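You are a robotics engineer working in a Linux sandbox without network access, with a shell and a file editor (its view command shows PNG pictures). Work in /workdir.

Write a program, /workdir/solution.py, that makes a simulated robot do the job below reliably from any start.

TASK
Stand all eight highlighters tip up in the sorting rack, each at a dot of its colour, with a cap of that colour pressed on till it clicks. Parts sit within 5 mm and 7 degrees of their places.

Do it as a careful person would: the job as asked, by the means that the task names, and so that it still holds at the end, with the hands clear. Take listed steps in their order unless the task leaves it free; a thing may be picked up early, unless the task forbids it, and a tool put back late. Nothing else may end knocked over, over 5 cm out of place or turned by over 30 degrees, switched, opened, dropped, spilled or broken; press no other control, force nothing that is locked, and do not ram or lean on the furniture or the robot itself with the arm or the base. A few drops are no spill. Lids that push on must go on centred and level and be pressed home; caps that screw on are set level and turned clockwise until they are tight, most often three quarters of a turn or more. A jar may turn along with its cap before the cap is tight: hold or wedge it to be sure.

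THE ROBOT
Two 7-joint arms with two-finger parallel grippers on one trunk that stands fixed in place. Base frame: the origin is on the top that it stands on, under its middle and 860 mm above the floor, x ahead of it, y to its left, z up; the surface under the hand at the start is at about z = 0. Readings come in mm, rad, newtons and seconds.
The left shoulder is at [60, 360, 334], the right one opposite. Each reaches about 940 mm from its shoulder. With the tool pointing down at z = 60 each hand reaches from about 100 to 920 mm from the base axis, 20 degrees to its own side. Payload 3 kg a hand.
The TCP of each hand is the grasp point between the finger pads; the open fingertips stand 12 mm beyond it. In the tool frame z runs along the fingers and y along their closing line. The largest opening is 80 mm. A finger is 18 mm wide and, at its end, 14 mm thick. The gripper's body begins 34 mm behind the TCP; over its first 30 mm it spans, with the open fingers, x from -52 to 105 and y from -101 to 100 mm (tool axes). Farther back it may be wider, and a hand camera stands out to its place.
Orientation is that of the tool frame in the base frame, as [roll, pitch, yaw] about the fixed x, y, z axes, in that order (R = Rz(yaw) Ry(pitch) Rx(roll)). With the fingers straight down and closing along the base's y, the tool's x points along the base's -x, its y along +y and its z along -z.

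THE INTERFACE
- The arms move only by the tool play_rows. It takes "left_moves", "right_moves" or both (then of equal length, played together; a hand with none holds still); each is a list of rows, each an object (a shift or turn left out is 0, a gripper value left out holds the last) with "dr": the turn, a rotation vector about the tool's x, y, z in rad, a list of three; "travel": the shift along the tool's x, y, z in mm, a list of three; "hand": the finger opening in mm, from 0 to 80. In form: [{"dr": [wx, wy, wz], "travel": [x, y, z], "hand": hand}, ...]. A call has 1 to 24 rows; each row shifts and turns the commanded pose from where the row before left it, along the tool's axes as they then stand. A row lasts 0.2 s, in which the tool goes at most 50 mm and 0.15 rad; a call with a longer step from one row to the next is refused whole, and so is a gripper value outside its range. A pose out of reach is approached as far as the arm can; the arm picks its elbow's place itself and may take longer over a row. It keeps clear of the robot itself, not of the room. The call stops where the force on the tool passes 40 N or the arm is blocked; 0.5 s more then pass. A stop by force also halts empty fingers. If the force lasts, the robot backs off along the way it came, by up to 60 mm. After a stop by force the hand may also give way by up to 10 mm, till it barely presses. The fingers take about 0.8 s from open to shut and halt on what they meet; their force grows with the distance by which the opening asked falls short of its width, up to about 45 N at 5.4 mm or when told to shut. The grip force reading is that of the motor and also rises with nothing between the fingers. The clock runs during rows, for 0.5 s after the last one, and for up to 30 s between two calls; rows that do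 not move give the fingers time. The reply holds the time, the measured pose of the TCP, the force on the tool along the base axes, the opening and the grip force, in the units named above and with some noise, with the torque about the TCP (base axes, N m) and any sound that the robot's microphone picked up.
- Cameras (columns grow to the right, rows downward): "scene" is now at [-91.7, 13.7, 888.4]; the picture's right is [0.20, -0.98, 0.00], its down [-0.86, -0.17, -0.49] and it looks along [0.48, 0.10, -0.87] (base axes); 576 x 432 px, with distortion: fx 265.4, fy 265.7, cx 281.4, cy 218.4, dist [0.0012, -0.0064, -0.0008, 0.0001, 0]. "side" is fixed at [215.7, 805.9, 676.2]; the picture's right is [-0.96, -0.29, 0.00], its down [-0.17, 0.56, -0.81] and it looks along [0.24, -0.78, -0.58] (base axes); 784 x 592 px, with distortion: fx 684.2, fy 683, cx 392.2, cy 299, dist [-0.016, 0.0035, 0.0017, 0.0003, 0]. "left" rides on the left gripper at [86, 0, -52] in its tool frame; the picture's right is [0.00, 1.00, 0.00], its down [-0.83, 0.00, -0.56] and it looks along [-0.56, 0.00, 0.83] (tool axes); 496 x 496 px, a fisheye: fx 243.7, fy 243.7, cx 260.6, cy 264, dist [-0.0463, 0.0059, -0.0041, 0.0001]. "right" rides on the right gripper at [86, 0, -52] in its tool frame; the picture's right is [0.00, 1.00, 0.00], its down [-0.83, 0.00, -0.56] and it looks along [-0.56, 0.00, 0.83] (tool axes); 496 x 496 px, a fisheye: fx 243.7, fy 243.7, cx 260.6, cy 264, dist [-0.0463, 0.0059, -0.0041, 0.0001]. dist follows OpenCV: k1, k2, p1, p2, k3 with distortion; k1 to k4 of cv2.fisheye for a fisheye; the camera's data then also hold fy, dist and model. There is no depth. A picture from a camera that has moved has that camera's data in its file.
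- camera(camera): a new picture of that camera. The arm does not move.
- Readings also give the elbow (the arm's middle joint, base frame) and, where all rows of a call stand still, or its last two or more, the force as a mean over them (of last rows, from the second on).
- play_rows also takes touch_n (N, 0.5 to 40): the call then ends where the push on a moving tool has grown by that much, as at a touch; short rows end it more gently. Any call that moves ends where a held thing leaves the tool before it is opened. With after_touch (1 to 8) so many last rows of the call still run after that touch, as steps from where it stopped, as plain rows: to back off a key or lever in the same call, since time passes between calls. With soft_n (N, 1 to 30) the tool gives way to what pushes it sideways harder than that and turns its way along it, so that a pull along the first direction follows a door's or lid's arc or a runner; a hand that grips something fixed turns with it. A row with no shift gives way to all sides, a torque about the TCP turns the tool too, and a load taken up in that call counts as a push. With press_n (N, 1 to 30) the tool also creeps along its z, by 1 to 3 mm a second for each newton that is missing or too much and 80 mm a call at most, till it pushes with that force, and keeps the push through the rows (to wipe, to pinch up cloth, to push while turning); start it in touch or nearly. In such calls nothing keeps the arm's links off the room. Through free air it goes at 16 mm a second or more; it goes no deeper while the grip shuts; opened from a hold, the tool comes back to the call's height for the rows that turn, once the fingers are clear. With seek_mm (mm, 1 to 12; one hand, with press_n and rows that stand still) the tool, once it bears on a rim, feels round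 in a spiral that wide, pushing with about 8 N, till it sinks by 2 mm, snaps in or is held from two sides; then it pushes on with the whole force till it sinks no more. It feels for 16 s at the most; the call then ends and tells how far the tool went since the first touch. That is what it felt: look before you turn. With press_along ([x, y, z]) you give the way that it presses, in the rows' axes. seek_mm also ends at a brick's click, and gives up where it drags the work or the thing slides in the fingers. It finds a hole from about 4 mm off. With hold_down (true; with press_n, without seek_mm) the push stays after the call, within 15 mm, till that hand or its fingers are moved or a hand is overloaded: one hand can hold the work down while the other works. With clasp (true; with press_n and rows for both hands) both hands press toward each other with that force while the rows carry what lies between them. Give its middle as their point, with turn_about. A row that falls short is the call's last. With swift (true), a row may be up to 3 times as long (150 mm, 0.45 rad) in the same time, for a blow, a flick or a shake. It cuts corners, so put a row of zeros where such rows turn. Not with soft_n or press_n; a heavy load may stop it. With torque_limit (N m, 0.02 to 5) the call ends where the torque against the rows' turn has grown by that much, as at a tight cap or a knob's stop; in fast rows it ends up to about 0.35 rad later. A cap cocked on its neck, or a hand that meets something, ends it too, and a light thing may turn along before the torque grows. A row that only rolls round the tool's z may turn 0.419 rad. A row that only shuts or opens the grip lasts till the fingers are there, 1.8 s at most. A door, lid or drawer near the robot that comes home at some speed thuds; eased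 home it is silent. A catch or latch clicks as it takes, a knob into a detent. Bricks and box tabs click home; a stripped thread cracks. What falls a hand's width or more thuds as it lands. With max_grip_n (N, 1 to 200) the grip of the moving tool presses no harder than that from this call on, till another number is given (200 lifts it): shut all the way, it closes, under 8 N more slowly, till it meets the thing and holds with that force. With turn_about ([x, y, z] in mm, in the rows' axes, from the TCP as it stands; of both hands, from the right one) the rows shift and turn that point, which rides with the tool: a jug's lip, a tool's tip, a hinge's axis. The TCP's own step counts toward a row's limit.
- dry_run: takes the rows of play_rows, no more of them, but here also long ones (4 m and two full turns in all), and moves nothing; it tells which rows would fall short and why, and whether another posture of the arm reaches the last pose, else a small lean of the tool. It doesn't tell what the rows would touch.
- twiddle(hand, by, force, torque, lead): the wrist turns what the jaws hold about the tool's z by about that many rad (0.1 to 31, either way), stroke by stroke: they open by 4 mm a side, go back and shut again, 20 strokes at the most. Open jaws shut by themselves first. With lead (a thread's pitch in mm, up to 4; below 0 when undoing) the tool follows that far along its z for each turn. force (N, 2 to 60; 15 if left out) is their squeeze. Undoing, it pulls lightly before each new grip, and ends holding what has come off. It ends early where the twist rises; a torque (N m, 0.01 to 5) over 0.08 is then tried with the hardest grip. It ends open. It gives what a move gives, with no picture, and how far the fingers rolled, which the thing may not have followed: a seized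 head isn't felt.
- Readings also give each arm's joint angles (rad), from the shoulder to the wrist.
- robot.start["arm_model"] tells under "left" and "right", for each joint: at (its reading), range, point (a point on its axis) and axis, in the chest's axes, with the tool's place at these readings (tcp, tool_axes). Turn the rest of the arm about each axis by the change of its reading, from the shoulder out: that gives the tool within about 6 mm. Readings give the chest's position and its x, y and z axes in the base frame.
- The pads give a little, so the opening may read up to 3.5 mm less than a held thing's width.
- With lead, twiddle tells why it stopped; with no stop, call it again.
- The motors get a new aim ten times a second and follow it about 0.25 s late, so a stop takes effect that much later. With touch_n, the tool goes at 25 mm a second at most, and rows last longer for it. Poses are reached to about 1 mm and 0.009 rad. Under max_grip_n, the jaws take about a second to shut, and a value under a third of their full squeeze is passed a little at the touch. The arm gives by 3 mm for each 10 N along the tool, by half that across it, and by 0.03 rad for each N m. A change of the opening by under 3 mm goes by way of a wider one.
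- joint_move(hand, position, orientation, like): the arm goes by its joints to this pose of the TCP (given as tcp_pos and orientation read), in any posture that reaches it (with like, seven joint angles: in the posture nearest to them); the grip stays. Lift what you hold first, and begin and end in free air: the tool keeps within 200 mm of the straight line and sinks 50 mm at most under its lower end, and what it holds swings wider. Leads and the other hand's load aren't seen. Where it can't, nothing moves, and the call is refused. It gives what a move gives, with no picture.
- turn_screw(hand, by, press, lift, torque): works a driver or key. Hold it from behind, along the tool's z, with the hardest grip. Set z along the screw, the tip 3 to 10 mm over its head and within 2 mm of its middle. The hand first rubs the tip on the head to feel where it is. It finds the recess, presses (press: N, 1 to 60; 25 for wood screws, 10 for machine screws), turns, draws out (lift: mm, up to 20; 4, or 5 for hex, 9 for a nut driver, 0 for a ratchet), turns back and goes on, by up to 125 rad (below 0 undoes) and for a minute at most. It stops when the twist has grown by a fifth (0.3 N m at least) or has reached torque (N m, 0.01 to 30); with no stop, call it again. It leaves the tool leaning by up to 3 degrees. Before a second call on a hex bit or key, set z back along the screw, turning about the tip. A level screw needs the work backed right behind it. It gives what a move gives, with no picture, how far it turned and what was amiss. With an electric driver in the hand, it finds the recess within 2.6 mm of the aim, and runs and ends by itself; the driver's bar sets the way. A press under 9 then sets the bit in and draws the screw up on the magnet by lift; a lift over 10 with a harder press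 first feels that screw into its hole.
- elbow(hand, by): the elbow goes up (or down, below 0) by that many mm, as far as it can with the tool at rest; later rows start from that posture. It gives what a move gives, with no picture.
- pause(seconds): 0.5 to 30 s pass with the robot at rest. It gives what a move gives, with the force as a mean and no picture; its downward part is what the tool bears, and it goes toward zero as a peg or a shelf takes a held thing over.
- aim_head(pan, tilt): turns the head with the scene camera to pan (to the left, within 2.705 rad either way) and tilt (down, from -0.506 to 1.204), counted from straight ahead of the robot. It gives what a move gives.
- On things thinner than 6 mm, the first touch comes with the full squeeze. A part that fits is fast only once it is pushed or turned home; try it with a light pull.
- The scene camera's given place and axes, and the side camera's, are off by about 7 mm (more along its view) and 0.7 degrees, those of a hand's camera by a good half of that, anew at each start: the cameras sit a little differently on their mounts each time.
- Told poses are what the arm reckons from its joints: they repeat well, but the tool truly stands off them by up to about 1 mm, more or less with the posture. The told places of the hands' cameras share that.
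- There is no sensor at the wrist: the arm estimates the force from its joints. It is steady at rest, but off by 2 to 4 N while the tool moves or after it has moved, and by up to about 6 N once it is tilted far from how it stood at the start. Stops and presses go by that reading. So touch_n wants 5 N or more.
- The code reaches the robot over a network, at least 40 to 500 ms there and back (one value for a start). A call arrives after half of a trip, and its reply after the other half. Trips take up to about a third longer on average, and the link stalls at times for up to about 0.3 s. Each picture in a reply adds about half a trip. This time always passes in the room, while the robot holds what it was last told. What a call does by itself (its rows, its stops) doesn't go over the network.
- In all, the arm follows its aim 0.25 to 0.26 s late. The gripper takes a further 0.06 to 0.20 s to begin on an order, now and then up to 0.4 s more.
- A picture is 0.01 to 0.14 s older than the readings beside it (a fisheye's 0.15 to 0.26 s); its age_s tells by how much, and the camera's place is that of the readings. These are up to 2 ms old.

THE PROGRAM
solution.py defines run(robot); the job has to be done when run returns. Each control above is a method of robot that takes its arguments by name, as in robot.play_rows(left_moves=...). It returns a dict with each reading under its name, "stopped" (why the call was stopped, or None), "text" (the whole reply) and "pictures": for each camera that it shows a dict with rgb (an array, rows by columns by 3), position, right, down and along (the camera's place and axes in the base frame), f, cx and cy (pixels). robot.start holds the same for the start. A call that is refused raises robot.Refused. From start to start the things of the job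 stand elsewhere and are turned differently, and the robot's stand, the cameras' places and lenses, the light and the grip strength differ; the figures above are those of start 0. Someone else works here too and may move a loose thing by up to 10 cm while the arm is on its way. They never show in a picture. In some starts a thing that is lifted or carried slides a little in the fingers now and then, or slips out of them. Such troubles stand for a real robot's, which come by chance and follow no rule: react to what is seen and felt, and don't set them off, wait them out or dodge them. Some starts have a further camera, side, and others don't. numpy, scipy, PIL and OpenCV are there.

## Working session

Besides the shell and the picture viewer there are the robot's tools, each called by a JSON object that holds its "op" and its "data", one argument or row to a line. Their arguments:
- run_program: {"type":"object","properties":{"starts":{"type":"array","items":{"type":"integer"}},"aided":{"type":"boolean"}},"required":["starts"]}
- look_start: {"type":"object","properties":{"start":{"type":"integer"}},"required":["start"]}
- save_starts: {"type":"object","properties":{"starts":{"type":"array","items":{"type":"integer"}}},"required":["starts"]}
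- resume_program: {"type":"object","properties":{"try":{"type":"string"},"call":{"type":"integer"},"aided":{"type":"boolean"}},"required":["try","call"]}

Start 0 reads:
clock: 0.0
left_tcp_pos: [569.6, 369.5, 334.0]
left_orientation: [-3.141, 0.0, -3.142]
left_contact_force: [0.0, 0.0, 0.0]
left_ft_torque: [0.0, 0.0, 0.0]
left_finger_gap: 80.0
left_grasp_force: 0.1
left_joint angles: [-0.035, -0.112, 0.014, 2.196, 0.002, 1.058, -0.021]
left_elbow: [107.0, 360.1, 657.0]
right_tcp_pos: [586.3, -184.4, 302.8]
right_orientation: [3.141, 0.0, 3.141]
right_contact_force: [0.0, 0.0, 0.0]
right_ft_torque: [0.0, 0.0, 0.0]
right_finger_gap: 80.0
right_grasp_force: 0.1
right_joint angles: [0.236, 0.051, 0.087, 2.086, -0.005, 1.005, 0.326]
right_elbow: [153.0, -330.2, 646.0]
chest position: [-0.1, -0.1, 334.0]
chest axes: [[1.0, 0.0, 0.0], [0.0, 1.0, 0.0], [0.0, 0.0, 1.0]]
head pan, tilt: [0.197, 1.063]
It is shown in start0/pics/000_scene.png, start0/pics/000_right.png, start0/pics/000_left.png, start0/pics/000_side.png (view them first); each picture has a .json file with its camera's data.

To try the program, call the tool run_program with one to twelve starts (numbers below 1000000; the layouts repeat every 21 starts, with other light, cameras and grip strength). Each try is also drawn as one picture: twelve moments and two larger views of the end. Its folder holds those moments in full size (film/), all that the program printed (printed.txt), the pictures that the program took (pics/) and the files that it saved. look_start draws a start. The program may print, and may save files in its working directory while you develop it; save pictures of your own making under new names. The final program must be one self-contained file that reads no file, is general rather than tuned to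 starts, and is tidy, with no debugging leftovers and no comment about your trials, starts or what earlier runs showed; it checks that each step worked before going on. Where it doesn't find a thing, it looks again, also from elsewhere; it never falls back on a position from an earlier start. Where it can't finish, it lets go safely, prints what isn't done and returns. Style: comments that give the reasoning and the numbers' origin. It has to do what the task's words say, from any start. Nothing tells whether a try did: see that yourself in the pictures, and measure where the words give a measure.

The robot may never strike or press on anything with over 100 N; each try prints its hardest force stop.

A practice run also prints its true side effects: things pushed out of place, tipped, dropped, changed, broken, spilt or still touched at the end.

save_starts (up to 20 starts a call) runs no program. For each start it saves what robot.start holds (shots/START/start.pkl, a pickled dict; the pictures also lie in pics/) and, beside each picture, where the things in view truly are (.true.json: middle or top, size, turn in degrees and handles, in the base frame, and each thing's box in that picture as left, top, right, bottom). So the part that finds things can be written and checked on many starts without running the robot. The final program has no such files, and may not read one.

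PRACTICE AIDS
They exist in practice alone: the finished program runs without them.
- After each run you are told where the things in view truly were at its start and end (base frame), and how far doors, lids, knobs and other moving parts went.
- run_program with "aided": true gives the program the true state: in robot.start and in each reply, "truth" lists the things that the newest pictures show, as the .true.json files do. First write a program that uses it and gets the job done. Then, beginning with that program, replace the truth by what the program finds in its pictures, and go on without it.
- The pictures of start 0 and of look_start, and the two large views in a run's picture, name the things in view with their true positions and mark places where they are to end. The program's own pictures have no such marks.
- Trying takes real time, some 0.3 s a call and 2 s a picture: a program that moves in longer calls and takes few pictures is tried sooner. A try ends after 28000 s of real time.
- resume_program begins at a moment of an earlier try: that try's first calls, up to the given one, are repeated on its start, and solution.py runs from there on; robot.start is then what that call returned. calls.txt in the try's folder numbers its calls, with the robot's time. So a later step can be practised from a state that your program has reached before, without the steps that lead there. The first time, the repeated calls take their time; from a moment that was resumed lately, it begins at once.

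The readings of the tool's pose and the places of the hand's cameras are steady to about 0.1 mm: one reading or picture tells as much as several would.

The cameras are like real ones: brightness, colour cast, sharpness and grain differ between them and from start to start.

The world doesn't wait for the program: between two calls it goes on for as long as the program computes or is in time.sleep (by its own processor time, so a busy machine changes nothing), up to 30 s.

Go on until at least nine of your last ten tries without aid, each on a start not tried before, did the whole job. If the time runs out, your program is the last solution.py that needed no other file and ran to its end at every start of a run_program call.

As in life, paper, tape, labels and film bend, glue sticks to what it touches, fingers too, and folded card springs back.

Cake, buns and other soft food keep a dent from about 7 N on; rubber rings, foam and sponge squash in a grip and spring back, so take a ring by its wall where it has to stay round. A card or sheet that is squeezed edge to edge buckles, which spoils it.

```bash
cd /workdir; ls -laR . | head -60; for f in start0/pics/*.json; do echo $f; cat $f; echo; done; nproc; free -g; python3 -c "import cv2, scipy, numpy; print(cv2.__version__, scipy.__version__, numpy.__version__)"; pip list 2>/dev/null
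```

```text
.:
total 16
drwxr-xr-x  4 agent agent 4096 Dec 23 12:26 .
drwxr-xr-x 22 root  root  4096 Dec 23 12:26 ..
drwxr-xr-x  2 agent agent 4096 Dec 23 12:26 pics
drwxr-xr-x  3 agent agent 4096 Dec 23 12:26 start0

./pics:
total 8
drwxr-xr-x 2 agent agent 4096 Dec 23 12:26 .
drwxr-xr-x 4 agent agent 4096 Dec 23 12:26 ..

./start0:
total 12
drwxr-xr-x 3 agent agent 4096 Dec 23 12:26 .
drwxr-xr-x 4 agent agent 4096 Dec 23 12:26 ..
drwxr-xr-x 2 agent agent 4096 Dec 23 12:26 pics

./start0/pics:
total 1712
drwxr-xr-x 2 agent agent   4096 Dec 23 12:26 .
drwxr-xr-x 3 agent agent   4096 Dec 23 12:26 ..
-rw-r--r-- 1 agent agent    269 Jan  1  1970 000_left.json
-rw-r--r-- 1 agent agent 350472 Jan  1  1970 000_left.png
-rw-r--r-- 1 agent agent    270 Jan  1  1970 000_right.json
-rw-r--r-- 1 agent agent 364796 Jan  1  1970 000_right.png
-rw-r--r-- 1 agent agent    273 Jan  1  1970 000_scene.json
-rw-r--r-- 1 agent agent 389367 Jan  1  1970 000_scene.png
-rw-r--r-- 1 agent agent    272 Jan  1  1970 000_side.json
-rw-r--r-- 1 agent agent 612841 Jan  1  1970 000_side.png
start0/pics/000_left.json
{"position": [482.7, 370.6, 386.7], "right": [0.0006, 1.0, 0.0008], "down": [0.8275, -0.0009, 0.5616], "along": [0.5616, 0.0003, -0.8275], "f": 243.7, "cx": 260.6, "cy": 264.0, "fy": 243.7, "dist": [-0.0463, 0.0059, -0.0041, 0.0001], "model": "fisheye", "age_s": 0.194}
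start0/pics/000_right.json
{"position": [501.2, -184.7, 354.4], "right": [0.0008, 1.0, 0.0012], "down": [0.8272, -0.0013, 0.5619], "along": [0.5619, 0.0006, -0.8272], "f": 243.7, "cx": 260.6, "cy": 264.0, "fy": 243.7, "dist": [-0.0463, 0.0059, -0.0041, 0.0001], "model": "fisheye", "age_s": 0.163}
start0/pics/000_scene.json
{"position": [-91.7, 13.7, 888.4], "right": [0.1955, -0.9807, 0.0], "down": [-0.8566, -0.1708, -0.4869], "along": [0.4775, 0.0952, -0.8735], "f": 265.4, "cx": 281.4, "cy": 218.4, "fy": 265.7, "dist": [0.0012, -0.0064, -0.0008, 0.0001, 0], "model": "radial", "age_s": 0.048}
start0/pics/000_side.json
{"position": [215.7, 805.9, 676.2], "right": [-0.9564, -0.2922, 0.0], "down": [-0.1697, 0.5553, -0.8142], "along": [0.2379, -0.7786, -0.5806], "f": 684.2, "cx": 392.2, "cy": 299.0, "fy": 683.0, "dist": [-0.016, 0.0035, 0.0017, 0.0003, 0], "model": "radial", "age_s": 0.09}
2
               total        used        free      shared  buff/cache   available
Mem:               3           0           3           0           0           3
Swap:              0           0           0
4.12.0 1.16.1 2.3.5
```

View /workdir/start0/pics/000_scene.png

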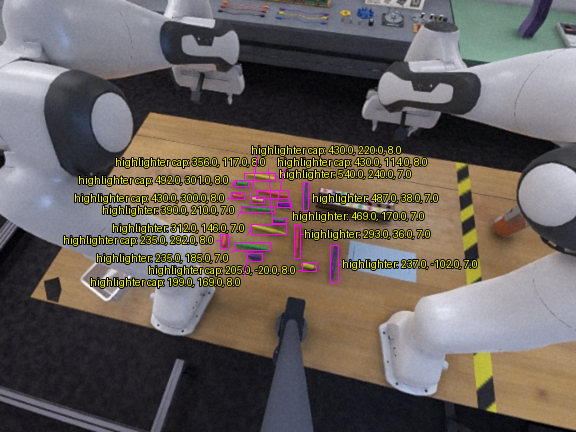

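View /workdir/start0/pics/000_right.png

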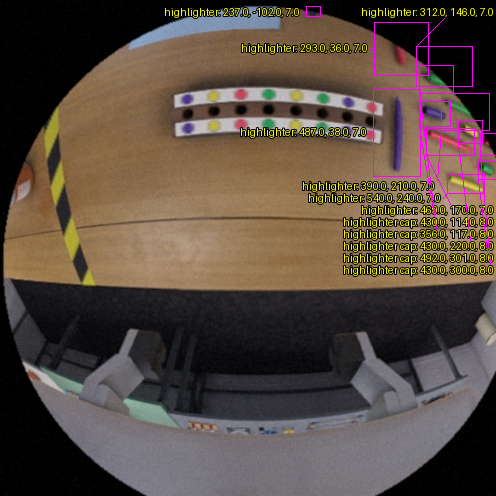

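View /workdir/start0/pics/000_left.png

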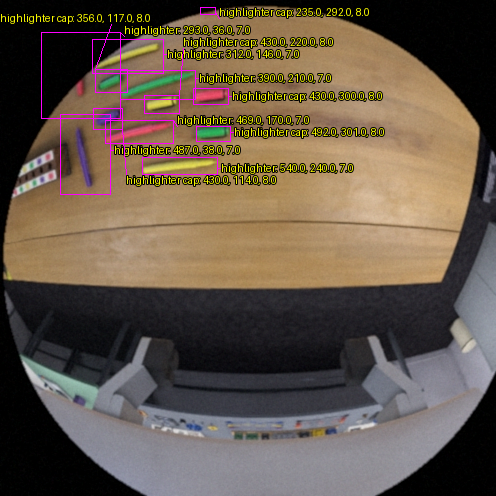

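View /workdir/start0/pics/000_side.png

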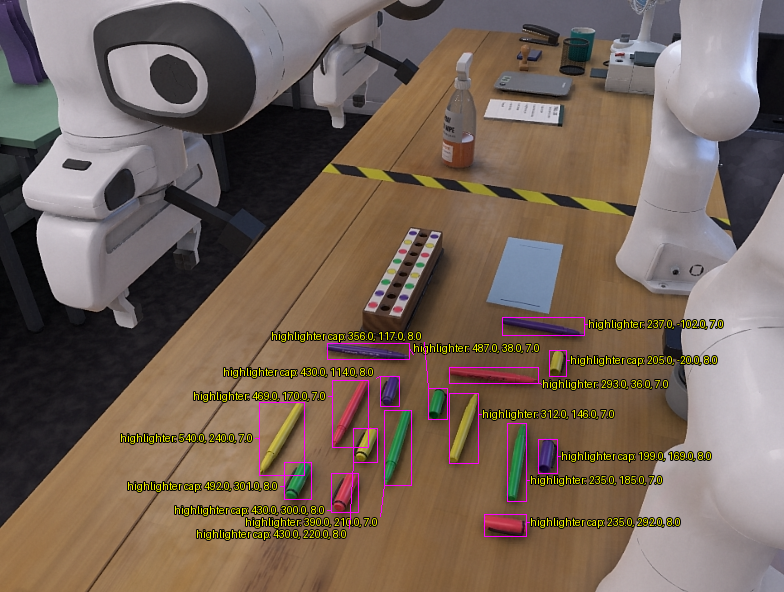

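{"op": "save_starts", "data": {
  "starts": [0,1,2,3,4,5,6,7,8,9,10,11,12,13,14,15,16,17,18,19]
}}

```text
shots/0: start.pkl, pics/000_scene.true.json, pics/000_right.true.json, pics/000_left.true.json, pics/000_side.true.json
shots/1: start.pkl, pics/000_scene.true.json, pics/000_right.true.json, pics/000_left.true.json, pics/000_side.true.json
shots/2: start.pkl, pics/000_scene.true.json, pics/000_right.true.json, pics/000_left.true.json, pics/000_side.true.json
shots/3: start.pkl, pics/000_scene.true.json, pics/000_right.true.json, pics/000_left.true.json, pics/000_side.true.json
shots/4: start.pkl, pics/000_scene.true.json, pics/000_right.true.json, pics/000_left.true.json, pics/000_side.true.json
shots/5: start.pkl, pics/000_scene.true.json, pics/000_right.true.json, pics/000_left.true.json, pics/000_side.true.json
shots/6: start.pkl, pics/000_scene.true.json, pics/000_right.true.json, pics/000_left.true.json, pics/000_side.true.json
shots/7: start.pkl, pics/000_scene.true.json, pics/000_right.true.json, pics/000_left.true.json, pics/000_side.true.json
shots/8: start.pkl, pics/000_scene.true.json, pics/000_right.true.json, pics/000_left.true.json, pics/000_side.true.json
shots/9: start.pkl, pics/000_scene.true.json, pics/000_right.true.json, pics/000_left.true.json, pics/000_side.true.json
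shots/10: start.pkl, pics/000_scene.true.json, pics/000_right.true.json, pics/000_left.true.json, pics/000_side.true.json
shots/11: start.pkl, pics/000_scene.true.json, pics/000_right.true.json, pics/000_left.true.json, pics/000_side.true.json
shots/12: start.pkl, pics/000_scene.true.json, pics/000_right.true.json, pics/000_left.true.json, pics/000_side.true.json
shots/13: start.pkl, pics/000_scene.true.json, pics/000_right.true.json, pics/000_left.true.json, pics/000_side.true.json
shots/14: start.pkl, pics/000_scene.true.json, pics/000_right.true.json, pics/000_left.true.json, pics/000_side.true.json
shots/15: start.pkl, pics/000_scene.true.json, pics/000_right.true.json, pics/000_left.true.json, pics/000_side.true.json
shots/16: start.pkl, pics/000_scene.true.json, pics/000_right.true.json, pics/000_left.true.json, pics/000_side.true.json
shots/17: start.pkl, pics/000_scene.true.json, pics/000_right.true.json, pics/000_left.true.json, pics/000_side.true.json
shots/18: start.pkl, pics/000_scene.true.json, pics/000_right.true.json, pics/000_left.true.json, pics/000_side.true.json
shots/19: start.pkl, pics/000_scene.true.json, pics/000_right.true.json, pics/000_left.true.json, pics/000_side.true.json
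```

```bash
cd /workdir; ls -R shots/0; cat shots/0/pics/000_side.true.json; echo; python3 -c "
import pickle, pprint
d=pickle.load(open('shots/0/start.pkl','rb'))
for k,v in d.items():
    if k=='pictures':
        for c,p in v.items():
            print(c,{a:(b if a!='rgb' else b.shape) for a,b in p.items()})
    else:
        print(k); pprint.pprint(v,width=200,compact=True)
"
```

```text
shots/0:
pics
start.pkl

shots/0/pics:
000_left.json
000_left.png
000_left.true.json
000_right.json
000_right.png
000_right.true.json
000_scene.json
000_scene.png
000_scene.true.json
000_side.json
000_side.png
000_side.true.json
{"time_s": 0.0, "things": [{"name": "highlighter", "centre": [487.0, 38.0, 7.0], "size": [14.0, 14.0, 129.0], "yaw": -175.0, "tilt": 90, "foot_top_z": [-1.0, 14.0], "box": [327, 343, 409, 359]}, {"name": "highlighter", "centre": [312.0, 146.0, 7.0], "size": [14.0, 14.0, 129.0], "yaw": -2.0, "tilt": 90, "foot_top_z": [-2.0, 15.0], "box": [449, 393, 478, 463]}, {"name": "highlighter", "centre": [293.0, 36.0, 7.0], "size": [14.0, 14.0, 129.0], "yaw": -174.0, "tilt": 90, "foot_top_z": [-1.0, 14.0], "box": [449, 367, 538, 383]}, {"name": "highlighter", "centre": [390.0, 210.0, 7.0], "size": [14.0, 14.0, 129.0], "yaw": -176.0, "tilt": 90, "foot_top_z": [-2.0, 15.0], "box": [384, 410, 411, 485]}, {"name": "highlighter", "centre": [540.0, 240.0, 7.0], "size": [14.0, 14.0, 129.0], "yaw": 90.0, "tilt": 90, "foot_top_z": [-1.0, 14.0], "box": [259, 402, 304, 475]}, {"name": "highlighter", "centre": [235.0, 185.0, 7.0], "size": [14.0, 14.0, 129.0], "yaw": 1.0, "tilt": 90, "foot_top_z": [-2.0, 15.0], "box": [507, 423, 526, 501]}, {"name": "highlighter", "centre": [237.0, -102.0, 7.0], "size": [14.0, 14.0, 129.0], "yaw": -90.0, "tilt": 90, "foot_top_z": [-2.0, 15.0], "box":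 [502, 317, 584, 335]}, {"name": "highlighter", "centre": [469.0, 170.0, 7.0], "size": [14.0, 14.0, 129.0], "yaw": 180.0, "tilt": 90, "foot_top_z": [-2.0, 15.0], "box": [332, 380, 368, 447]}, {"name": "highlighter cap", "centre": [430.0, 114.0, 8.0], "size": [16.0, 20.0, 48.0], "yaw": -172.0, "tilt": 90, "foot_top_z": [0.0, 16.0], "box": [380, 376, 399, 406]}, {"name": "highlighter cap", "centre": [205.0, -20.0, 8.0], "size": [16.0, 20.0, 48.0], "yaw": 1.0, "tilt": 90, "foot_top_z": [0.0, 16.0], "box": [549, 350, 566, 376]}, {"name": "highlighter cap", "centre": [235.0, 292.0, 8.0], "size": [16.0, 20.0, 48.0], "yaw": -81.0, "tilt": 90, "foot_top_z": [0.0, 16.0], "box": [484, 514, 526, 536]}, {"name": "highlighter cap", "centre": [356.0, 117.0, 8.0], "size": [16.0, 20.0, 48.0], "yaw": 7.0, "tilt": 90, "foot_top_z": [0.0, 16.0], "box": [428, 388, 447, 419]}, {"name": "highlighter cap", "centre": [430.0, 220.0, 8.0], "size": [16.0, 20.0, 48.0], "yaw": -177.0, "tilt": 90, "foot_top_z": [0.0, 16.0], "box": [353, 428, 377, 462]}, {"name": "highlighter cap", "centre": [492.0, 301.0, 8.0], "size": [16.0, 20.0, 48.0], "yaw": -176.0, "tilt": 90, "foot_top_z": [0.0, 16.0], "box": [284, 462, 311, 499]}, {"name": "highlighter cap", "centre": [199.0, 169.0, 8.0], "size": [16.0, 20.0, 48.0], "yaw": 3.0, "tilt": 90, "foot_top_z": [0.0, 16.0], "box": [538, 439, 557, 473]}, {"name": "highlighter cap", "centre": [430.0, 300.0, 8.0], "size": [16.0, 20.0, 48.0], "yaw": -177.0, "tilt": 90, "foot_top_z": [0.0, 16.0], "box": [331, 473, 358, 512]}]}
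stopped
None
text
('clock: 0.0\n'
 'left_tcp_pos: [569.6, 369.5, 334.0]\n'
 'left_orientation: [-3.141, 0.0, -3.142]\n'
 'left_contact_force: [0.0, 0.0, 0.0]\n'
 'left_ft_torque: [0.0, 0.0, 0.0]\n'
 'left_finger_gap: 80.0\n'
 'left_grasp_force: 0.1\n'
 'left_joint angles: [-0.035, -0.112, 0.014, 2.196, 0.002, 1.058, -0.021]\n'
 'left_elbow: [107.0, 360.1, 657.0]\n'
 'right_tcp_pos: [586.3, -184.4, 302.8]\n'
 'right_orientation: [3.141, 0.0, 3.141]\n'
 'right_contact_force: [0.0, 0.0, 0.0]\n'
 'right_ft_torque: [0.0, 0.0, 0.0]\n'
 'right_finger_gap: 80.0\n'
 'right_grasp_force: 0.1\n'
 'right_joint angles: [0.236, 0.051, 0.087, 2.086, -0.005, 1.005, 0.326]\n'
 'right_elbow: [153.0, -330.2, 646.0]\n'
 'chest position: [-0.1, -0.1, 334.0]\n'
 'chest axes: [[1.0, 0.0, 0.0], [0.0, 1.0, 0.0], [0.0, 0.0, 1.0]]\n'
 'head pan, tilt: [0.197, 1.063]')
clock
0.0
left_tcp_pos
[569.6, 369.5, 334.0]
left_orientation
[-3.141, 0.0, -3.142]
left_contact_force
[0.0, 0.0, 0.0]
left_ft_torque
[0.0, 0.0, 0.0]
left_finger_gap
80.0
left_grasp_force
0.1
left_joint angles
[-0.035, -0.112, 0.014, 2.196, 0.002, 1.058, -0.021]
left_elbow
[107.0, 360.1, 657.0]
right_tcp_pos
[586.3, -184.4, 302.8]
right_orientation
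[3.141, 0.0, 3.141]
right_contact_force
[0.0, 0.0, 0.0]
right_ft_torque
[0.0, 0.0, 0.0]
right_finger_gap
80.0
right_grasp_force
0.1
right_joint angles
[0.236, 0.051, 0.087, 2.086, -0.005, 1.005, 0.326]
right_elbow
[153.0, -330.2, 646.0]
chest position
[-0.1, -0.1, 334.0]
chest axes
[[1.0, 0.0, 0.0], [0.0, 1.0, 0.0], [0.0, 0.0, 1.0]]
head pan, tilt
[0.197, 1.063]
scene {'position': array([-91.7,  13.7, 888.4]), 'right': array([ 0.1955, -0.9807,  0.    ]), 'down': array([-0.8566, -0.1708, -0.4869]), 'along': array([ 0.4775,  0.0952, -0.8735]), 'f': 265.4, 'cx': 281.4, 'cy': 218.4, 'fy': 265.7, 'dist': array([ 0.0012, -0.0064, -0.0008,  0.0001,  0.    ]), 'model': 'radial', 'age_s': 0.048, 'rgb': (432, 576, 3)}
right {'position': array([ 501.2, -184.7,  354.4]), 'right': array([8.0e-04, 1.0e+00, 1.2e-03]), 'down': array([ 0.8272, -0.0013,  0.5619]), 'along': array([ 5.619e-01,  6.000e-04, -8.272e-01]), 'f': 243.7, 'cx': 260.6, 'cy': 264.0, 'fy': 243.7, 'dist': array([-0.0463,  0.0059, -0.0041,  0.0001]), 'model': 'fisheye', 'age_s': 0.163, 'rgb': (496, 496, 3)}
left {'position': array([482.7, 370.6, 386.7]), 'right': array([6.e-04, 1.e+00, 8.e-04]), 'down': array([ 0.8275, -0.0009,  0.5616]), 'along': array([ 5.616e-01,  3.000e-04, -8.275e-01]), 'f': 243.7, 'cx': 260.6, 'cy': 264.0, 'fy': 243.7, 'dist': array([-0.0463,  0.0059, -0.0041,  0.0001]), 'model': 'fisheye', 'age_s': 0.194, 'rgb': (496, 496, 3)}
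side {'position': array([215.7, 805.9, 676.2]), 'right': array([-0.9564, -0.2922,  0.    ]), 'down': array([-0.1697,  0.5553, -0.8142]), 'along': array([ 0.2379, -0.7786, -0.5806]), 'f': 684.2, 'cx': 392.2, 'cy': 299.0, 'fy': 683.0, 'dist': array([-0.016 ,  0.0035,  0.0017,  0.0003,  0.    ]), 'model': 'radial', 'age_s': 0.09, 'rgb': (592, 784, 3)}
arm_model
{'left': {'at': [-0.03421, -0.11222, 0.01466, 2.19528, 0.00262, 1.05837, -0.02077],
          'axis': [[0.0, 0.0, -1.0], [-0.0342, 0.9994, 0.0], [0.112, 0.0038, -0.9937], [-0.0196, 0.9998, 0.0016], [-0.8715, -0.0179, 0.4902], [-0.0208, 0.9998, -0.0006], [-0.0001, 0.0006, 1.0]],
          'point': [[60.0, 360.0, 0.0], [60.0, 360.0, 0.0], [24.6, 358.8, 314.0], [106.6, 360.4, 323.3], [481.6, 367.9, 207.0], [481.6, 367.9, 207.0], [569.6, 369.7, 100.0]],
          'range': [[-2.86234, 2.86234], [-1.72788, 1.72788], [-2.86234, 2.86234], [0.10472, 3.03687], [-2.86234, 2.86234], [-0.57596, 3.12414], [-3.64774, 2.07694]],
          'slides': [False, False, False, False, False, False, False],
          'tcp': [569.6, 369.6, 0.0],
          'tool_axes': [[-1.0, 0.0, -0.0001], [0.0, 1.0, -0.0006], [0.0001, -0.0006, -1.0]]},
 'right': {'at': [0.23527, 0.04992, 0.08779, 2.08567, -0.00506, 1.00566, 0.32568],
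           'axis': [[0.0, 0.0, 1.0], [-0.233, 0.9725, 0.0], [0.0485, 0.0116, 0.9988], [-0.3172, 0.9483, 0.0044], [0.8004, 0.2702, -0.5351], [-0.3198, 0.9475, 0.0001], [0.0005, 0.0003, -1.0]],
           'point': [[60.0, -360.0, 0.0], [60.0, -360.0, 0.0], [75.3, -356.3, 315.6], [153.5, -330.2, 311.5], [502.8, -212.7, 175.8], [502.8, -212.7, 175.8], [586.2, -184.5, 68.8]],
           'range': [[-2.86234, 2.86234], [-1.72788, 1.72788], [-2.86234, 2.86234], [0.10472, 3.03687], [-2.86234, 2.86234], [-0.57596, 3.12414], [-3.64774, 2.07694]],
           'slides': [False, False, False, False, False, False, False],
           'tcp': [586.3, -184.5, -31.2],
           'tool_axes': [[-1.0, 0.0001, -0.0005], [0.0001, 1.0, 0.0003], [0.0005, 0.0003, -1.0]]}}
```

{"op": "save_starts", "data": {
  "starts": [20]
}}

```text
shots/20: start.pkl, pics/000_scene.true.json, pics/000_right.true.json, pics/000_left.true.json, pics/000_side.true.json
```

```bash
cd /workdir; mkdir -p dev view; cat > dev/mont.py <<'E'
import pickle, numpy as np, cv2, sys
def load(s): return pickle.load(open(f'/workdir/shots/{s}/start.pkl','rb'))
for g,ss in enumerate([range(0,6),range(6,12),range(12,18),range(18,21)]):
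    ims=[]
    for s in ss:
        d=load(s)
        im=d['pictures']['scene']['rgb'].copy()
        cv2.putText(im,str(s),(5,25),0,0.9,(255,255,0),2)
        ims.append(im)
    while len(ims)<6: ims.append(np.zeros_like(ims[0]))
    m=np.vstack([np.hstack(ims[:3]),np.hstack(ims[3:])])
    cv2.imwrite(f'/workdir/view/scene{g}.png',m[...,::-1])
for s in range(21):
    d=load(s)
    print(s,list(d['pictures']),d['left_tcp_pos'],d['right_tcp_pos'],d['left_orientation'],d['right_orientation'],d['head pan, tilt'],d['chest position'],d['pictures']['scene']['position'], d['pictures']['left']['f'],d['pictures']['left']['cx'],d['pictures']['left']['cy'],d['pictures']['right']['f'],d['pictures']['left']['rgb'].shape)
E
python3 dev/mont.py
```

```text
0 ['scene', 'right', 'left', 'side'] [569.6, 369.5, 334.0] [586.3, -184.4, 302.8] [-3.141, 0.0, -3.142] [3.141, 0.0, 3.141] [0.197, 1.063] [-0.1, -0.1, 334.0] [-91.7  13.7 888.4] 243.7 260.6 264.0 243.7 (496, 496, 3)
1 ['scene', 'right', 'left', 'side'] [431.7, 325.4, 330.4] [647.4, 15.3, 275.0] [3.142, 0.0, 3.142] [3.142, -0.002, -3.14] [0.199, 1.079] [0.0, 0.1, 334.1] [-92.9  13.4 887.3] 243.7 260.6 264.0 243.7 (496, 496, 3)
2 ['scene', 'right', 'left', 'side'] [499.5, 449.0, 291.0] [535.0, -91.7, 343.7] [3.141, 0.0, 3.14] [-3.141, 0.0, 3.142] [0.241, 1.086] [-0.0, 0.0, 334.0] [-94.1  16.2 886.8] 243.7 260.6 264.0 243.7 (496, 496, 3)
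3 ['scene', 'right', 'left', 'side'] [469.2, 314.5, 357.1] [558.0, -125.5, 311.7] [-3.141, 0.0, 3.141] [3.142, 0.0, 3.141] [0.086, 1.072] [0.0, -0.1, 333.9] [-91.3   5.9 887.7] 243.7 260.6 264.0 243.7 (496, 496, 3)
4 ['scene', 'right', 'left', 'side'] [624.7, 281.9, 259.7] [558.1, -257.3, 276.4] [3.142, 0.0, -3.141] [-3.141, 0.001, -3.142] [-0.045, 1.107] [-0.1, 0.0, 333.9] [-93.7  -3.1 885.4] 243.7 260.6 264.0 243.7 (496, 496, 3)
5 ['scene', 'right', 'left', 'side'] [520.9, 424.2, 254.0] [485.0, -15.4, 281.2] [-3.141, 0.0, -3.14] [3.14, 0.002, 3.141] [0.281, 1.096] [-0.1, -0.2, 334.0] [-95.5  18.5 886.1] 243.7 260.6 264.0 243.7 (496, 496, 3)
6 ['scene', 'right', 'left', 'side'] [529.2, 428.3, 274.6] [485.3, 2.6, 289.3] [-3.141, 0.0, 3.14] [-3.141, 0.0, -3.141] [0.23, 1.126] [0.0, -0.0, 334.0] [-96.5  14.9 883.3] 243.7 260.6 264.0 243.7 (496, 496, 3)
7 ['scene', 'right', 'left', 'side'] [524.6, 346.5, 309.2] [550.8, -153.1, 268.0] [3.141, 0.0, 3.142] [-3.14, -0.002, 3.141] [0.283, 1.108] [0.0, -0.0, 334.2] [-96.4  18.5 885.4] 243.7 260.6 264.0 243.7 (496, 496, 3)
8 ['scene', 'right', 'left', 'side'] [481.4, 352.2, 331.1] [519.6, 0.3, 291.8] [-3.141, -0.002, -3.14] [3.141, -0.002, -3.141] [0.106, 1.087] [0.1, -0.0, 334.1] [-92.6   7.1 886.7] 243.7 260.6 264.0 243.7 (496, 496, 3)
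9 ['scene', 'right', 'left', 'side'] [486.8, 348.7, 342.1] [554.7, -78.4, 320.1] [-3.142, 0.0, -3.141] [-3.141, 0.0, 3.142] [0.286, 1.103] [-0.0, -0.1, 334.1] [-96.1  18.8 885.7] 243.7 260.6 264.0 243.7 (496, 496, 3)
10 ['scene', 'right', 'left', 'side'] [404.8, 492.5, 362.9] [484.2, 20.6, 358.9] [3.141, 0.0, -3.141] [-3.142, -0.002, 3.141] [0.41, 1.126] [0.1, 0.1, 333.8] [-100.5   25.8  884.1] 243.7 260.6 264.0 243.7 (496, 496, 3)
11 ['scene', 'right', 'left', 'side'] [589.7, 204.3, 317.6] [627.6, -297.7, 278.7] [-3.142, 0.0, 3.142] [3.141, 0.0, 3.142] [0.003, 1.131] [0.0, 0.0, 333.9] [-9.570e+01  3.000e-01  8.838e+02] 243.7 260.6 264.0 243.7 (496, 496, 3)
12 ['scene', 'right', 'left', 'side'] [466.7, 307.7, 295.2] [666.5, -159.7, 349.1] [-3.141, -0.002, 3.14] [3.142, 0.0, 3.14] [0.007, 1.077] [-0.0, 0.1, 334.0] [-9.150e+01  5.000e-01  8.874e+02] 243.7 260.6 264.0 243.7 (496, 496, 3)
13 ['scene', 'right', 'left', 'side'] [370.3, 359.0, 262.5] [483.9, 35.9, 303.8] [-3.142, 0.002, -3.141] [3.142, 0.0, 3.142] [0.227, 1.117] [-0.0, 0.0, 334.1] [-96.2  14.7 884.7] 243.7 260.6 264.0 243.7 (496, 496, 3)
14 ['scene', 'right', 'left', 'side'] [491.8, 457.5, 272.8] [614.9, -79.6, 301.3] [3.141, 0.0, 3.141] [3.141, 0.0, 3.141] [0.227, 1.08] [-0.1, -0.0, 334.0] [-93.5  15.3 887.1] 243.7 260.6 264.0 243.7 (496, 496, 3)
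15 ['scene', 'right', 'left', 'side'] [510.8, 344.7, 277.8] [558.6, -120.7, 261.7] [-3.141, 0.0, -3.141] [3.142, 0.0, -3.142] [0.248, 1.061] [-0.1, -0.1, 334.0] [-92.4  17.1 888.5] 243.7 260.6 264.0 243.7 (496, 496, 3)
16 ['scene', 'right', 'left', 'side'] [458.7, 306.0, 316.9] [614.4, -118.8, 316.2] [3.141, -0.001, 3.142] [3.142, 0.0, 3.141] [0.25, 1.087] [-0.1, -0.0, 333.9] [-94.3  16.8 886.7] 243.7 260.6 264.0 243.7 (496, 496, 3)
17 ['scene', 'right', 'left', 'side'] [528.3, 382.0, 291.0] [648.0, -176.0, 303.8] [-3.142, -0.002, -3.141] [-3.142, 0.0, 3.142] [-0.119, 0.939] [-0.0, -0.0, 333.9] [-82.4  -9.3 897.6] 243.7 260.6 264.0 243.7 (496, 496, 3)
18 ['scene', 'right', 'left', 'side'] [474.6, 304.8, 360.8] [649.4, -135.8, 345.3] [-3.142, 0.0, -3.142] [3.142, 0.0, -3.14] [-0.152, 0.969] [-0.0, 0.2, 334.0] [-84.7 -11.6 895.2] 243.7 260.6 264.0 243.7 (496, 496, 3)
19 ['scene', 'right', 'left', 'side'] [497.8, 471.5, 296.9] [627.1, 5.6, 360.1] [3.142, 0.0, 3.142] [-3.141, 0.0, -3.141] [0.03, 1.108] [0.2, -0.0, 333.9] [-93.9   2.  885.3] 243.7 260.6 264.0 243.7 (496, 496, 3)
20 ['scene', 'right', 'left', 'side'] [496.6, 452.5, 265.8] [655.4, -16.9, 256.6] [-3.142, 0.0, 3.142] [-3.142, 0.0, -3.14] [0.372, 1.093] [0.0, 0.0, 334.0] [-97.4  24.5 886.3] 243.7 260.6 264.0 243.7 (496, 496, 3)
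```

View /workdir/view/scene0.png

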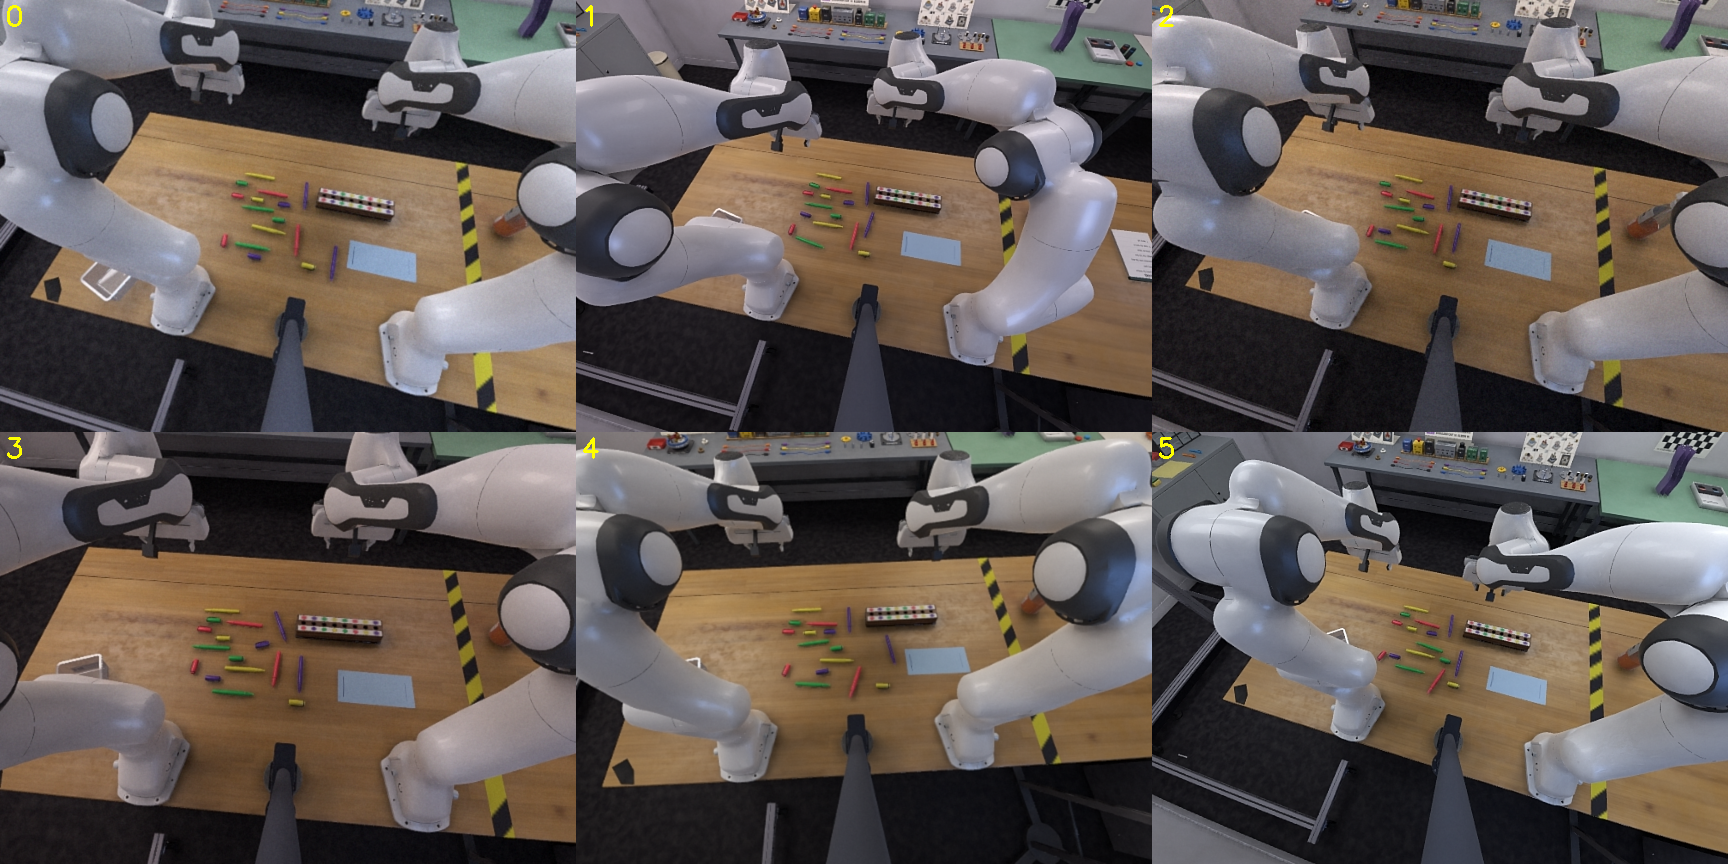

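```bash
cd /workdir; cat > dev/mont2.py <<'E'
import pickle, numpy as np, cv2, sys, json
def load(s): return pickle.load(open(f'/workdir/shots/{s}/start.pkl','rb'))
def rect(p,x0=100,x1=700,y0=-400,y1=480,z=7,res=1.6):
    xs=np.arange(x1,x0,-res); ys=np.arange(y1,y0,-res)
    X,Y=np.meshgrid(xs,ys,indexing='ij')
    P=np.stack([X,Y,np.full_like(X,z)],-1)-p['position']
    u=P@p['right']/(P@p['along'])*p['f']+p['cx']; v=P@p['down']/(P@p['along'])*p['fy']+p['cy']
    return cv2.remap(p['rgb'],u.astype('f4'),v.astype('f4'),cv2.INTER_CUBIC)
for g,ss in enumerate([range(0,12),range(12,21)]):
    ims=[]
    for s in ss:
        d=load(s)
        im=rect(d['pictures']['side'])
        cv2.putText(im,str(s),(5,25),0,0.9,(255,255,0),2)
        ims.append(im)
    while len(ims)<12: ims.append(np.zeros_like(ims[0]))
    m=np.vstack([np.hstack(ims[i:i+3]) for i in range(0,12,3)])
    cv2.imwrite(f'/workdir/view/top{g}.png',m[...,::-1])
for s in range(21):
    T={}
    for c in ['scene','side','left','right']:
        for t in json.load(open(f'/workdir/shots/{s}/pics/000_{c}.true.json'))['things']:
            T[tuple(t['centre'])]=t
    print(s,len(T),set(t['name'] for t in T.values()))
    print('  ',[ (int(k[0]),int(k[1]),int(t['yaw'])) for k,t in T.items() if t['name']=='highlighter'], set(tuple(t['size']) for t in T.values()))
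    print('  ',[ (int(k[0]),int(k[1]),int(t['yaw'])) for k,t in T.items() if t['name']!='highlighter'], set(k[2] for k in T))
E
python3 dev/mont2.py
```

```text
0 16 {'highlighter cap', 'highlighter'}
   [(487, 38, -175), (312, 146, -2), (293, 36, -174), (390, 210, -176), (540, 240, 90), (235, 185, 1), (237, -102, -90), (469, 170, 180)] {(14.0, 14.0, 129.0), (16.0, 20.0, 48.0)}
   [(430, 114, -172), (205, -20, 1), (235, 292, -81), (356, 117, 7), (430, 220, -177), (492, 301, -176), (199, 169, 3), (430, 300, -177)] {8.0, 7.0}
1 16 {'highlighter cap', 'highlighter'}
   [(488, 78, -173), (306, 214, 1), (274, 97, 177), (389, 280, -180), (554, 275, 87), (215, 266, -11), (336, 46, -98), (484, 211, 180)] {(14.0, 14.0, 129.0), (16.0, 20.0, 48.0)}
   [(428, 151, -170), (207, 42, 4), (256, 358, -90), (350, 190, 3), (443, 261, -180), (490, 325, 172), (333, 320, -5), (445, 341, -177)] {8.0, 7.0}
2 16 {'highlighter cap', 'highlighter'}
   [(478, 81, -174), (305, 188, -2), (289, 86, 180), (384, 271, -175), (535, 275, 88), (226, 249, 1), (310, 19, -90), (468, 206, 176)] {(14.0, 14.0, 129.0), (16.0, 20.0, 48.0)}
   [(420, 155, -171), (200, 21, 1), (259, 346, -87), (353, 178, 8), (424, 259, -179), (485, 361, -176), (270, 290, 3), (438, 339, 179)] {8.0, 7.0}
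3 16 {'highlighter cap', 'highlighter'}
   [(483, 46, -159), (312, 145, 1), (321, 47, 176), (382, 269, -178), (530, 259, 92), (231, 170, 0), (310, -31, -90), (483, 172, 177)] {(14.0, 14.0, 129.0), (16.0, 20.0, 48.0)}
   [(407, 102, -156), (213, -26, 4), (307, 308, -91), (345, 178, 5), (421, 236, -175), (490, 280, -177), (270, 240, 3), (450, 303, -180)] {8.0, 7.0}
4 16 {'highlighter cap', 'highlighter'}
   [(480, 10, -180), (301, 62, -4), (210, -2, 160), (381, 156, -175), (540, 190, 90), (210, 150, -6), (336, -145, -81), (467, 123, 175)] {(14.0, 14.0, 129.0), (16.0, 20.0, 48.0)}
   [(430, 90, -177), (190, -102, -1), (271, 253, -107), (351, 62, 8), (430, 170, -177), (480, 232, 177), (257, 117, 12), (440, 256, 178)] {8.0, 7.0}
5 16 {'highlighter cap', 'highlighter'}
   [(482, 107, -174), (311, 200, 0), (207, 102, 162), (353, 173, 174), (534, 294, 89), (231, 220, 0), (308, 30, -90), (467, 219, 176)] {(14.0, 14.0, 129.0), (16.0, 20.0, 48.0)}
   [(424, 181, -171), (210, 30, 3), (258, 358, -105), (306, 87, -3), (423, 276, -178), (490, 330, -177), (268, 301, 3), (436, 351, 180)] {8.0, 7.0}
6 16 {'highlighter cap', 'highlighter'}
   [(424, 106, 176), (233, 166, 3), (307, 66, -179), (341, 283, 177), (497, 303, 91), (170, 253, -6), (254, 16, -89), (419, 220, 180)] {(14.0, 14.0, 129.0), (16.0, 20.0, 48.0)}
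   [(379, 189, 179), (142, -10, 6), (271, 325, -86), (298, 195, 0), (388, 282, -176), (438, 337, 177), (211, 287, 4), (380, 350, -177)] {8.0, 7.0}
7 16 {'highlighter cap', 'highlighter'}
   [(460, 19, -179), (308, 139, 1), (276, 48, 177), (379, 228, -175), (543, 247, 92), (218, 187, 2), (257, -96, -98), (469, 170, 180)] {(14.0, 14.0, 129.0), (16.0, 20.0, 48.0)}
   [(408, 98, -176), (211, -33, 4), (261, 310, -90), (347, 134, 8), (433, 224, -175), (472, 308, -175), (257, 178, -5), (430, 300, -177)] {8.0, 7.0}
8 16 {'highlighter cap', 'highlighter'}
   [(471, 85, -178), (307, 215, 0), (320, 89, 171), (384, 240, 179), (537, 281, 90), (225, 197, 6), (295, -35, -93), (469, 220, -180)] {(14.0, 14.0, 129.0), (16.0, 20.0, 48.0)}
   [(419, 163, -175), (207, 44, 3), (330, 351, -96), (344, 151, 2), (427, 261, -177), (472, 333, -171), (270, 237, 0), (430, 350, -177)] {8.0, 7.0}
9 16 {'highlighter cap', 'highlighter'}
   [(461, 37, -179), (307, 154, -3), (306, 38, 176), (390, 224, 176), (540, 240, 90), (228, 192, -4), (354, -27, -96), (490, 162, -174)] {(14.0, 14.0, 129.0), (16.0, 20.0, 48.0)}
   [(410, 116, -176), (198, -11, 0), (296, 299, -91), (345, 137, 0), (430, 220, -177), (495, 282, 179), (344, 247, -3), (438, 288, -171)] {8.0, 7.0}
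10 16 {'highlighter cap', 'highlighter'}
   [(417, 98, -176), (256, 206, -1), (259, 104, 176), (334, 284, -170), (490, 290, 90), (177, 246, -4), (270, 42, -90), (419, 213, 173)] {(14.0, 14.0, 129.0), (16.0, 20.0, 48.0)}
   [(363, 175, -173), (151, 38, 2), (247, 365, -91), (311, 188, 13), (380, 270, -177), (443, 337, 179), (231, 313, 3), (395, 347, 176)] {8.0, 7.0}
11 16 {'highlighter cap', 'highlighter'}
   [(402, 25, -134), (184, -28, 45), (304, -106, -141), (199, 69, -135), (276, 207, 142), (108, -83, 46), (344, -196, -45), (297, 113, -129)] {(14.0, 14.0, 129.0), (16.0, 20.0, 48.0)}
   [(309, 44, -131), (233, -219, 48), (119, 78, -48), (236, -22, 48), (223, 108, -125), (209, 180, -131), (125, -32, 48), (171, 163, -126)] {8.0, 7.0}
12 16 {'highlighter cap', 'highlighter'}
   [(432, 5, 175), (256, 135, 2), (254, -6, -172), (341, 223, -177), (498, 175, 89), (181, 120, 0), (250, -127, -91), (428, 118, 176)] {(14.0, 14.0, 129.0), (16.0, 20.0, 48.0)}
   [(390, 89, 178), (162, -39, 5), (191, 248, -79), (306, 131, 6), (387, 157, -178), (440, 230, -177), (213, 145, 2), (398, 250, 179)] {8.0, 7.0}
13 16 {'highlighter cap', 'highlighter'}
   [(416, 89, 178), (261, 200, 0), (204, 86, 179), (332, 291, -178), (490, 290, 90), (155, 239, -7), (298, 39, -87), (426, 207, -176)] {(14.0, 14.0, 129.0), (16.0, 20.0, 48.0)}
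   [(368, 170, -178), (160, 30, 3), (179, 347, -88), (296, 200, 5), (380, 270, -177), (425, 318, 176), (242, 307, 6), (377, 334, -173)] {8.0, 7.0}
14 16 {'highlighter cap', 'highlighter'}
   [(476, 97, 178), (309, 200, -2), (328, 109, -179), (385, 329, -174), (538, 289, 90), (218, 271, -5), (351, 50, -81), (486, 222, -172)] {(14.0, 14.0, 129.0), (16.0, 20.0, 48.0)}
   [(429, 179, -179), (202, 34, 1), (293, 368, -86), (356, 235, 9), (428, 268, -177), (486, 357, 178), (269, 311, 12), (430, 345, -169)] {8.0, 7.0}
15 16 {'highlighter cap', 'highlighter'}
   [(492, 64, -168), (311, 150, 0), (253, 51, 175), (386, 241, 179), (545, 229, 87), (229, 218, -7), (322, -83, -89), (474, 175, -176)] {(14.0, 14.0, 129.0), (16.0, 20.0, 48.0)}
   [(426, 132, -165), (210, -20, 3), (247, 313, -92), (345, 152, 2), (435, 214, -180), (499, 297, 176), (276, 187, 4), (427, 303, -173)] {8.0, 7.0}
16 16 {'highlighter cap', 'highlighter'}
   [(461, 18, 178), (309, 138, 0), (313, 46, -176), (367, 258, -156), (538, 236, 90), (233, 173, 2), (319, -33, -89), (471, 176, 174)] {(14.0, 14.0, 129.0), (16.0, 20.0, 48.0)}
   [(415, 100, -179), (209, -32, 3), (266, 304, -83), (368, 160, 27), (428, 216, -177), (487, 293, -175), (275, 238, 4), (444, 309, 177)] {8.0, 7.0}
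17 16 {'highlighter cap', 'highlighter'}
   [(493, 22, -177), (276, 123, 8), (260, 31, 179), (384, 193, -170), (548, 212, 81), (232, 162, -3), (336, -8, -94), (481, 154, 178)] {(14.0, 14.0, 129.0), (16.0, 20.0, 48.0)}
   [(439, 99, -174), (199, -60, 11), (236, 292, -88), (361, 98, 13), (436, 209, 174), (496, 259, -180), (316, 265, -1), (446, 285, -179)] {8.0, 7.0}
18 16 {'highlighter cap', 'highlighter'}
   [(483, 27, 179), (307, 157, 1), (337, 25, 177), (386, 207, -180), (534, 248, 89), (218, 188, -4), (308, -31, -88), (482, 167, -180)] {(14.0, 14.0, 129.0), (16.0, 20.0, 48.0)}
   [(435, 108, -178), (210, -15, 4), (320, 286, -90), (347, 117, 3), (423, 230, -178), (484, 280, 179), (258, 239, 5), (442, 297, -177)] {8.0, 7.0}
19 16 {'highlighter cap', 'highlighter'}
   [(472, 116, 179), (311, 200, 0), (320, 86, 175), (372, 315, -169), (545, 299, 94), (227, 238, 0), (307, 14, -90), (486, 225, -180)] {(14.0, 14.0, 129.0), (16.0, 20.0, 48.0)}
   [(423, 197, -178), (210, 30, 3), (313, 348, -92), (351, 219, 14), (437, 271, -173), (486, 349, -177), (266, 285, 3), (447, 355, -177)] {8.0, 7.0}
20 16 {'highlighter cap', 'highlighter'}
   [(461, 101, 158), (316, 201, 2), (205, 93, 167), (382, 225, -170), (548, 301, 95), (231, 220, 0), (332, 37, -90), (489, 222, -179)] {(14.0, 14.0, 129.0), (16.0, 20.0, 48.0)}
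   [(445, 194, 161), (220, 28, 5), (233, 353, -100), (358, 130, 13), (440, 271, -172), (490, 330, -177), (292, 308, 3), (448, 352, -176)] {8.0, 7.0}
```

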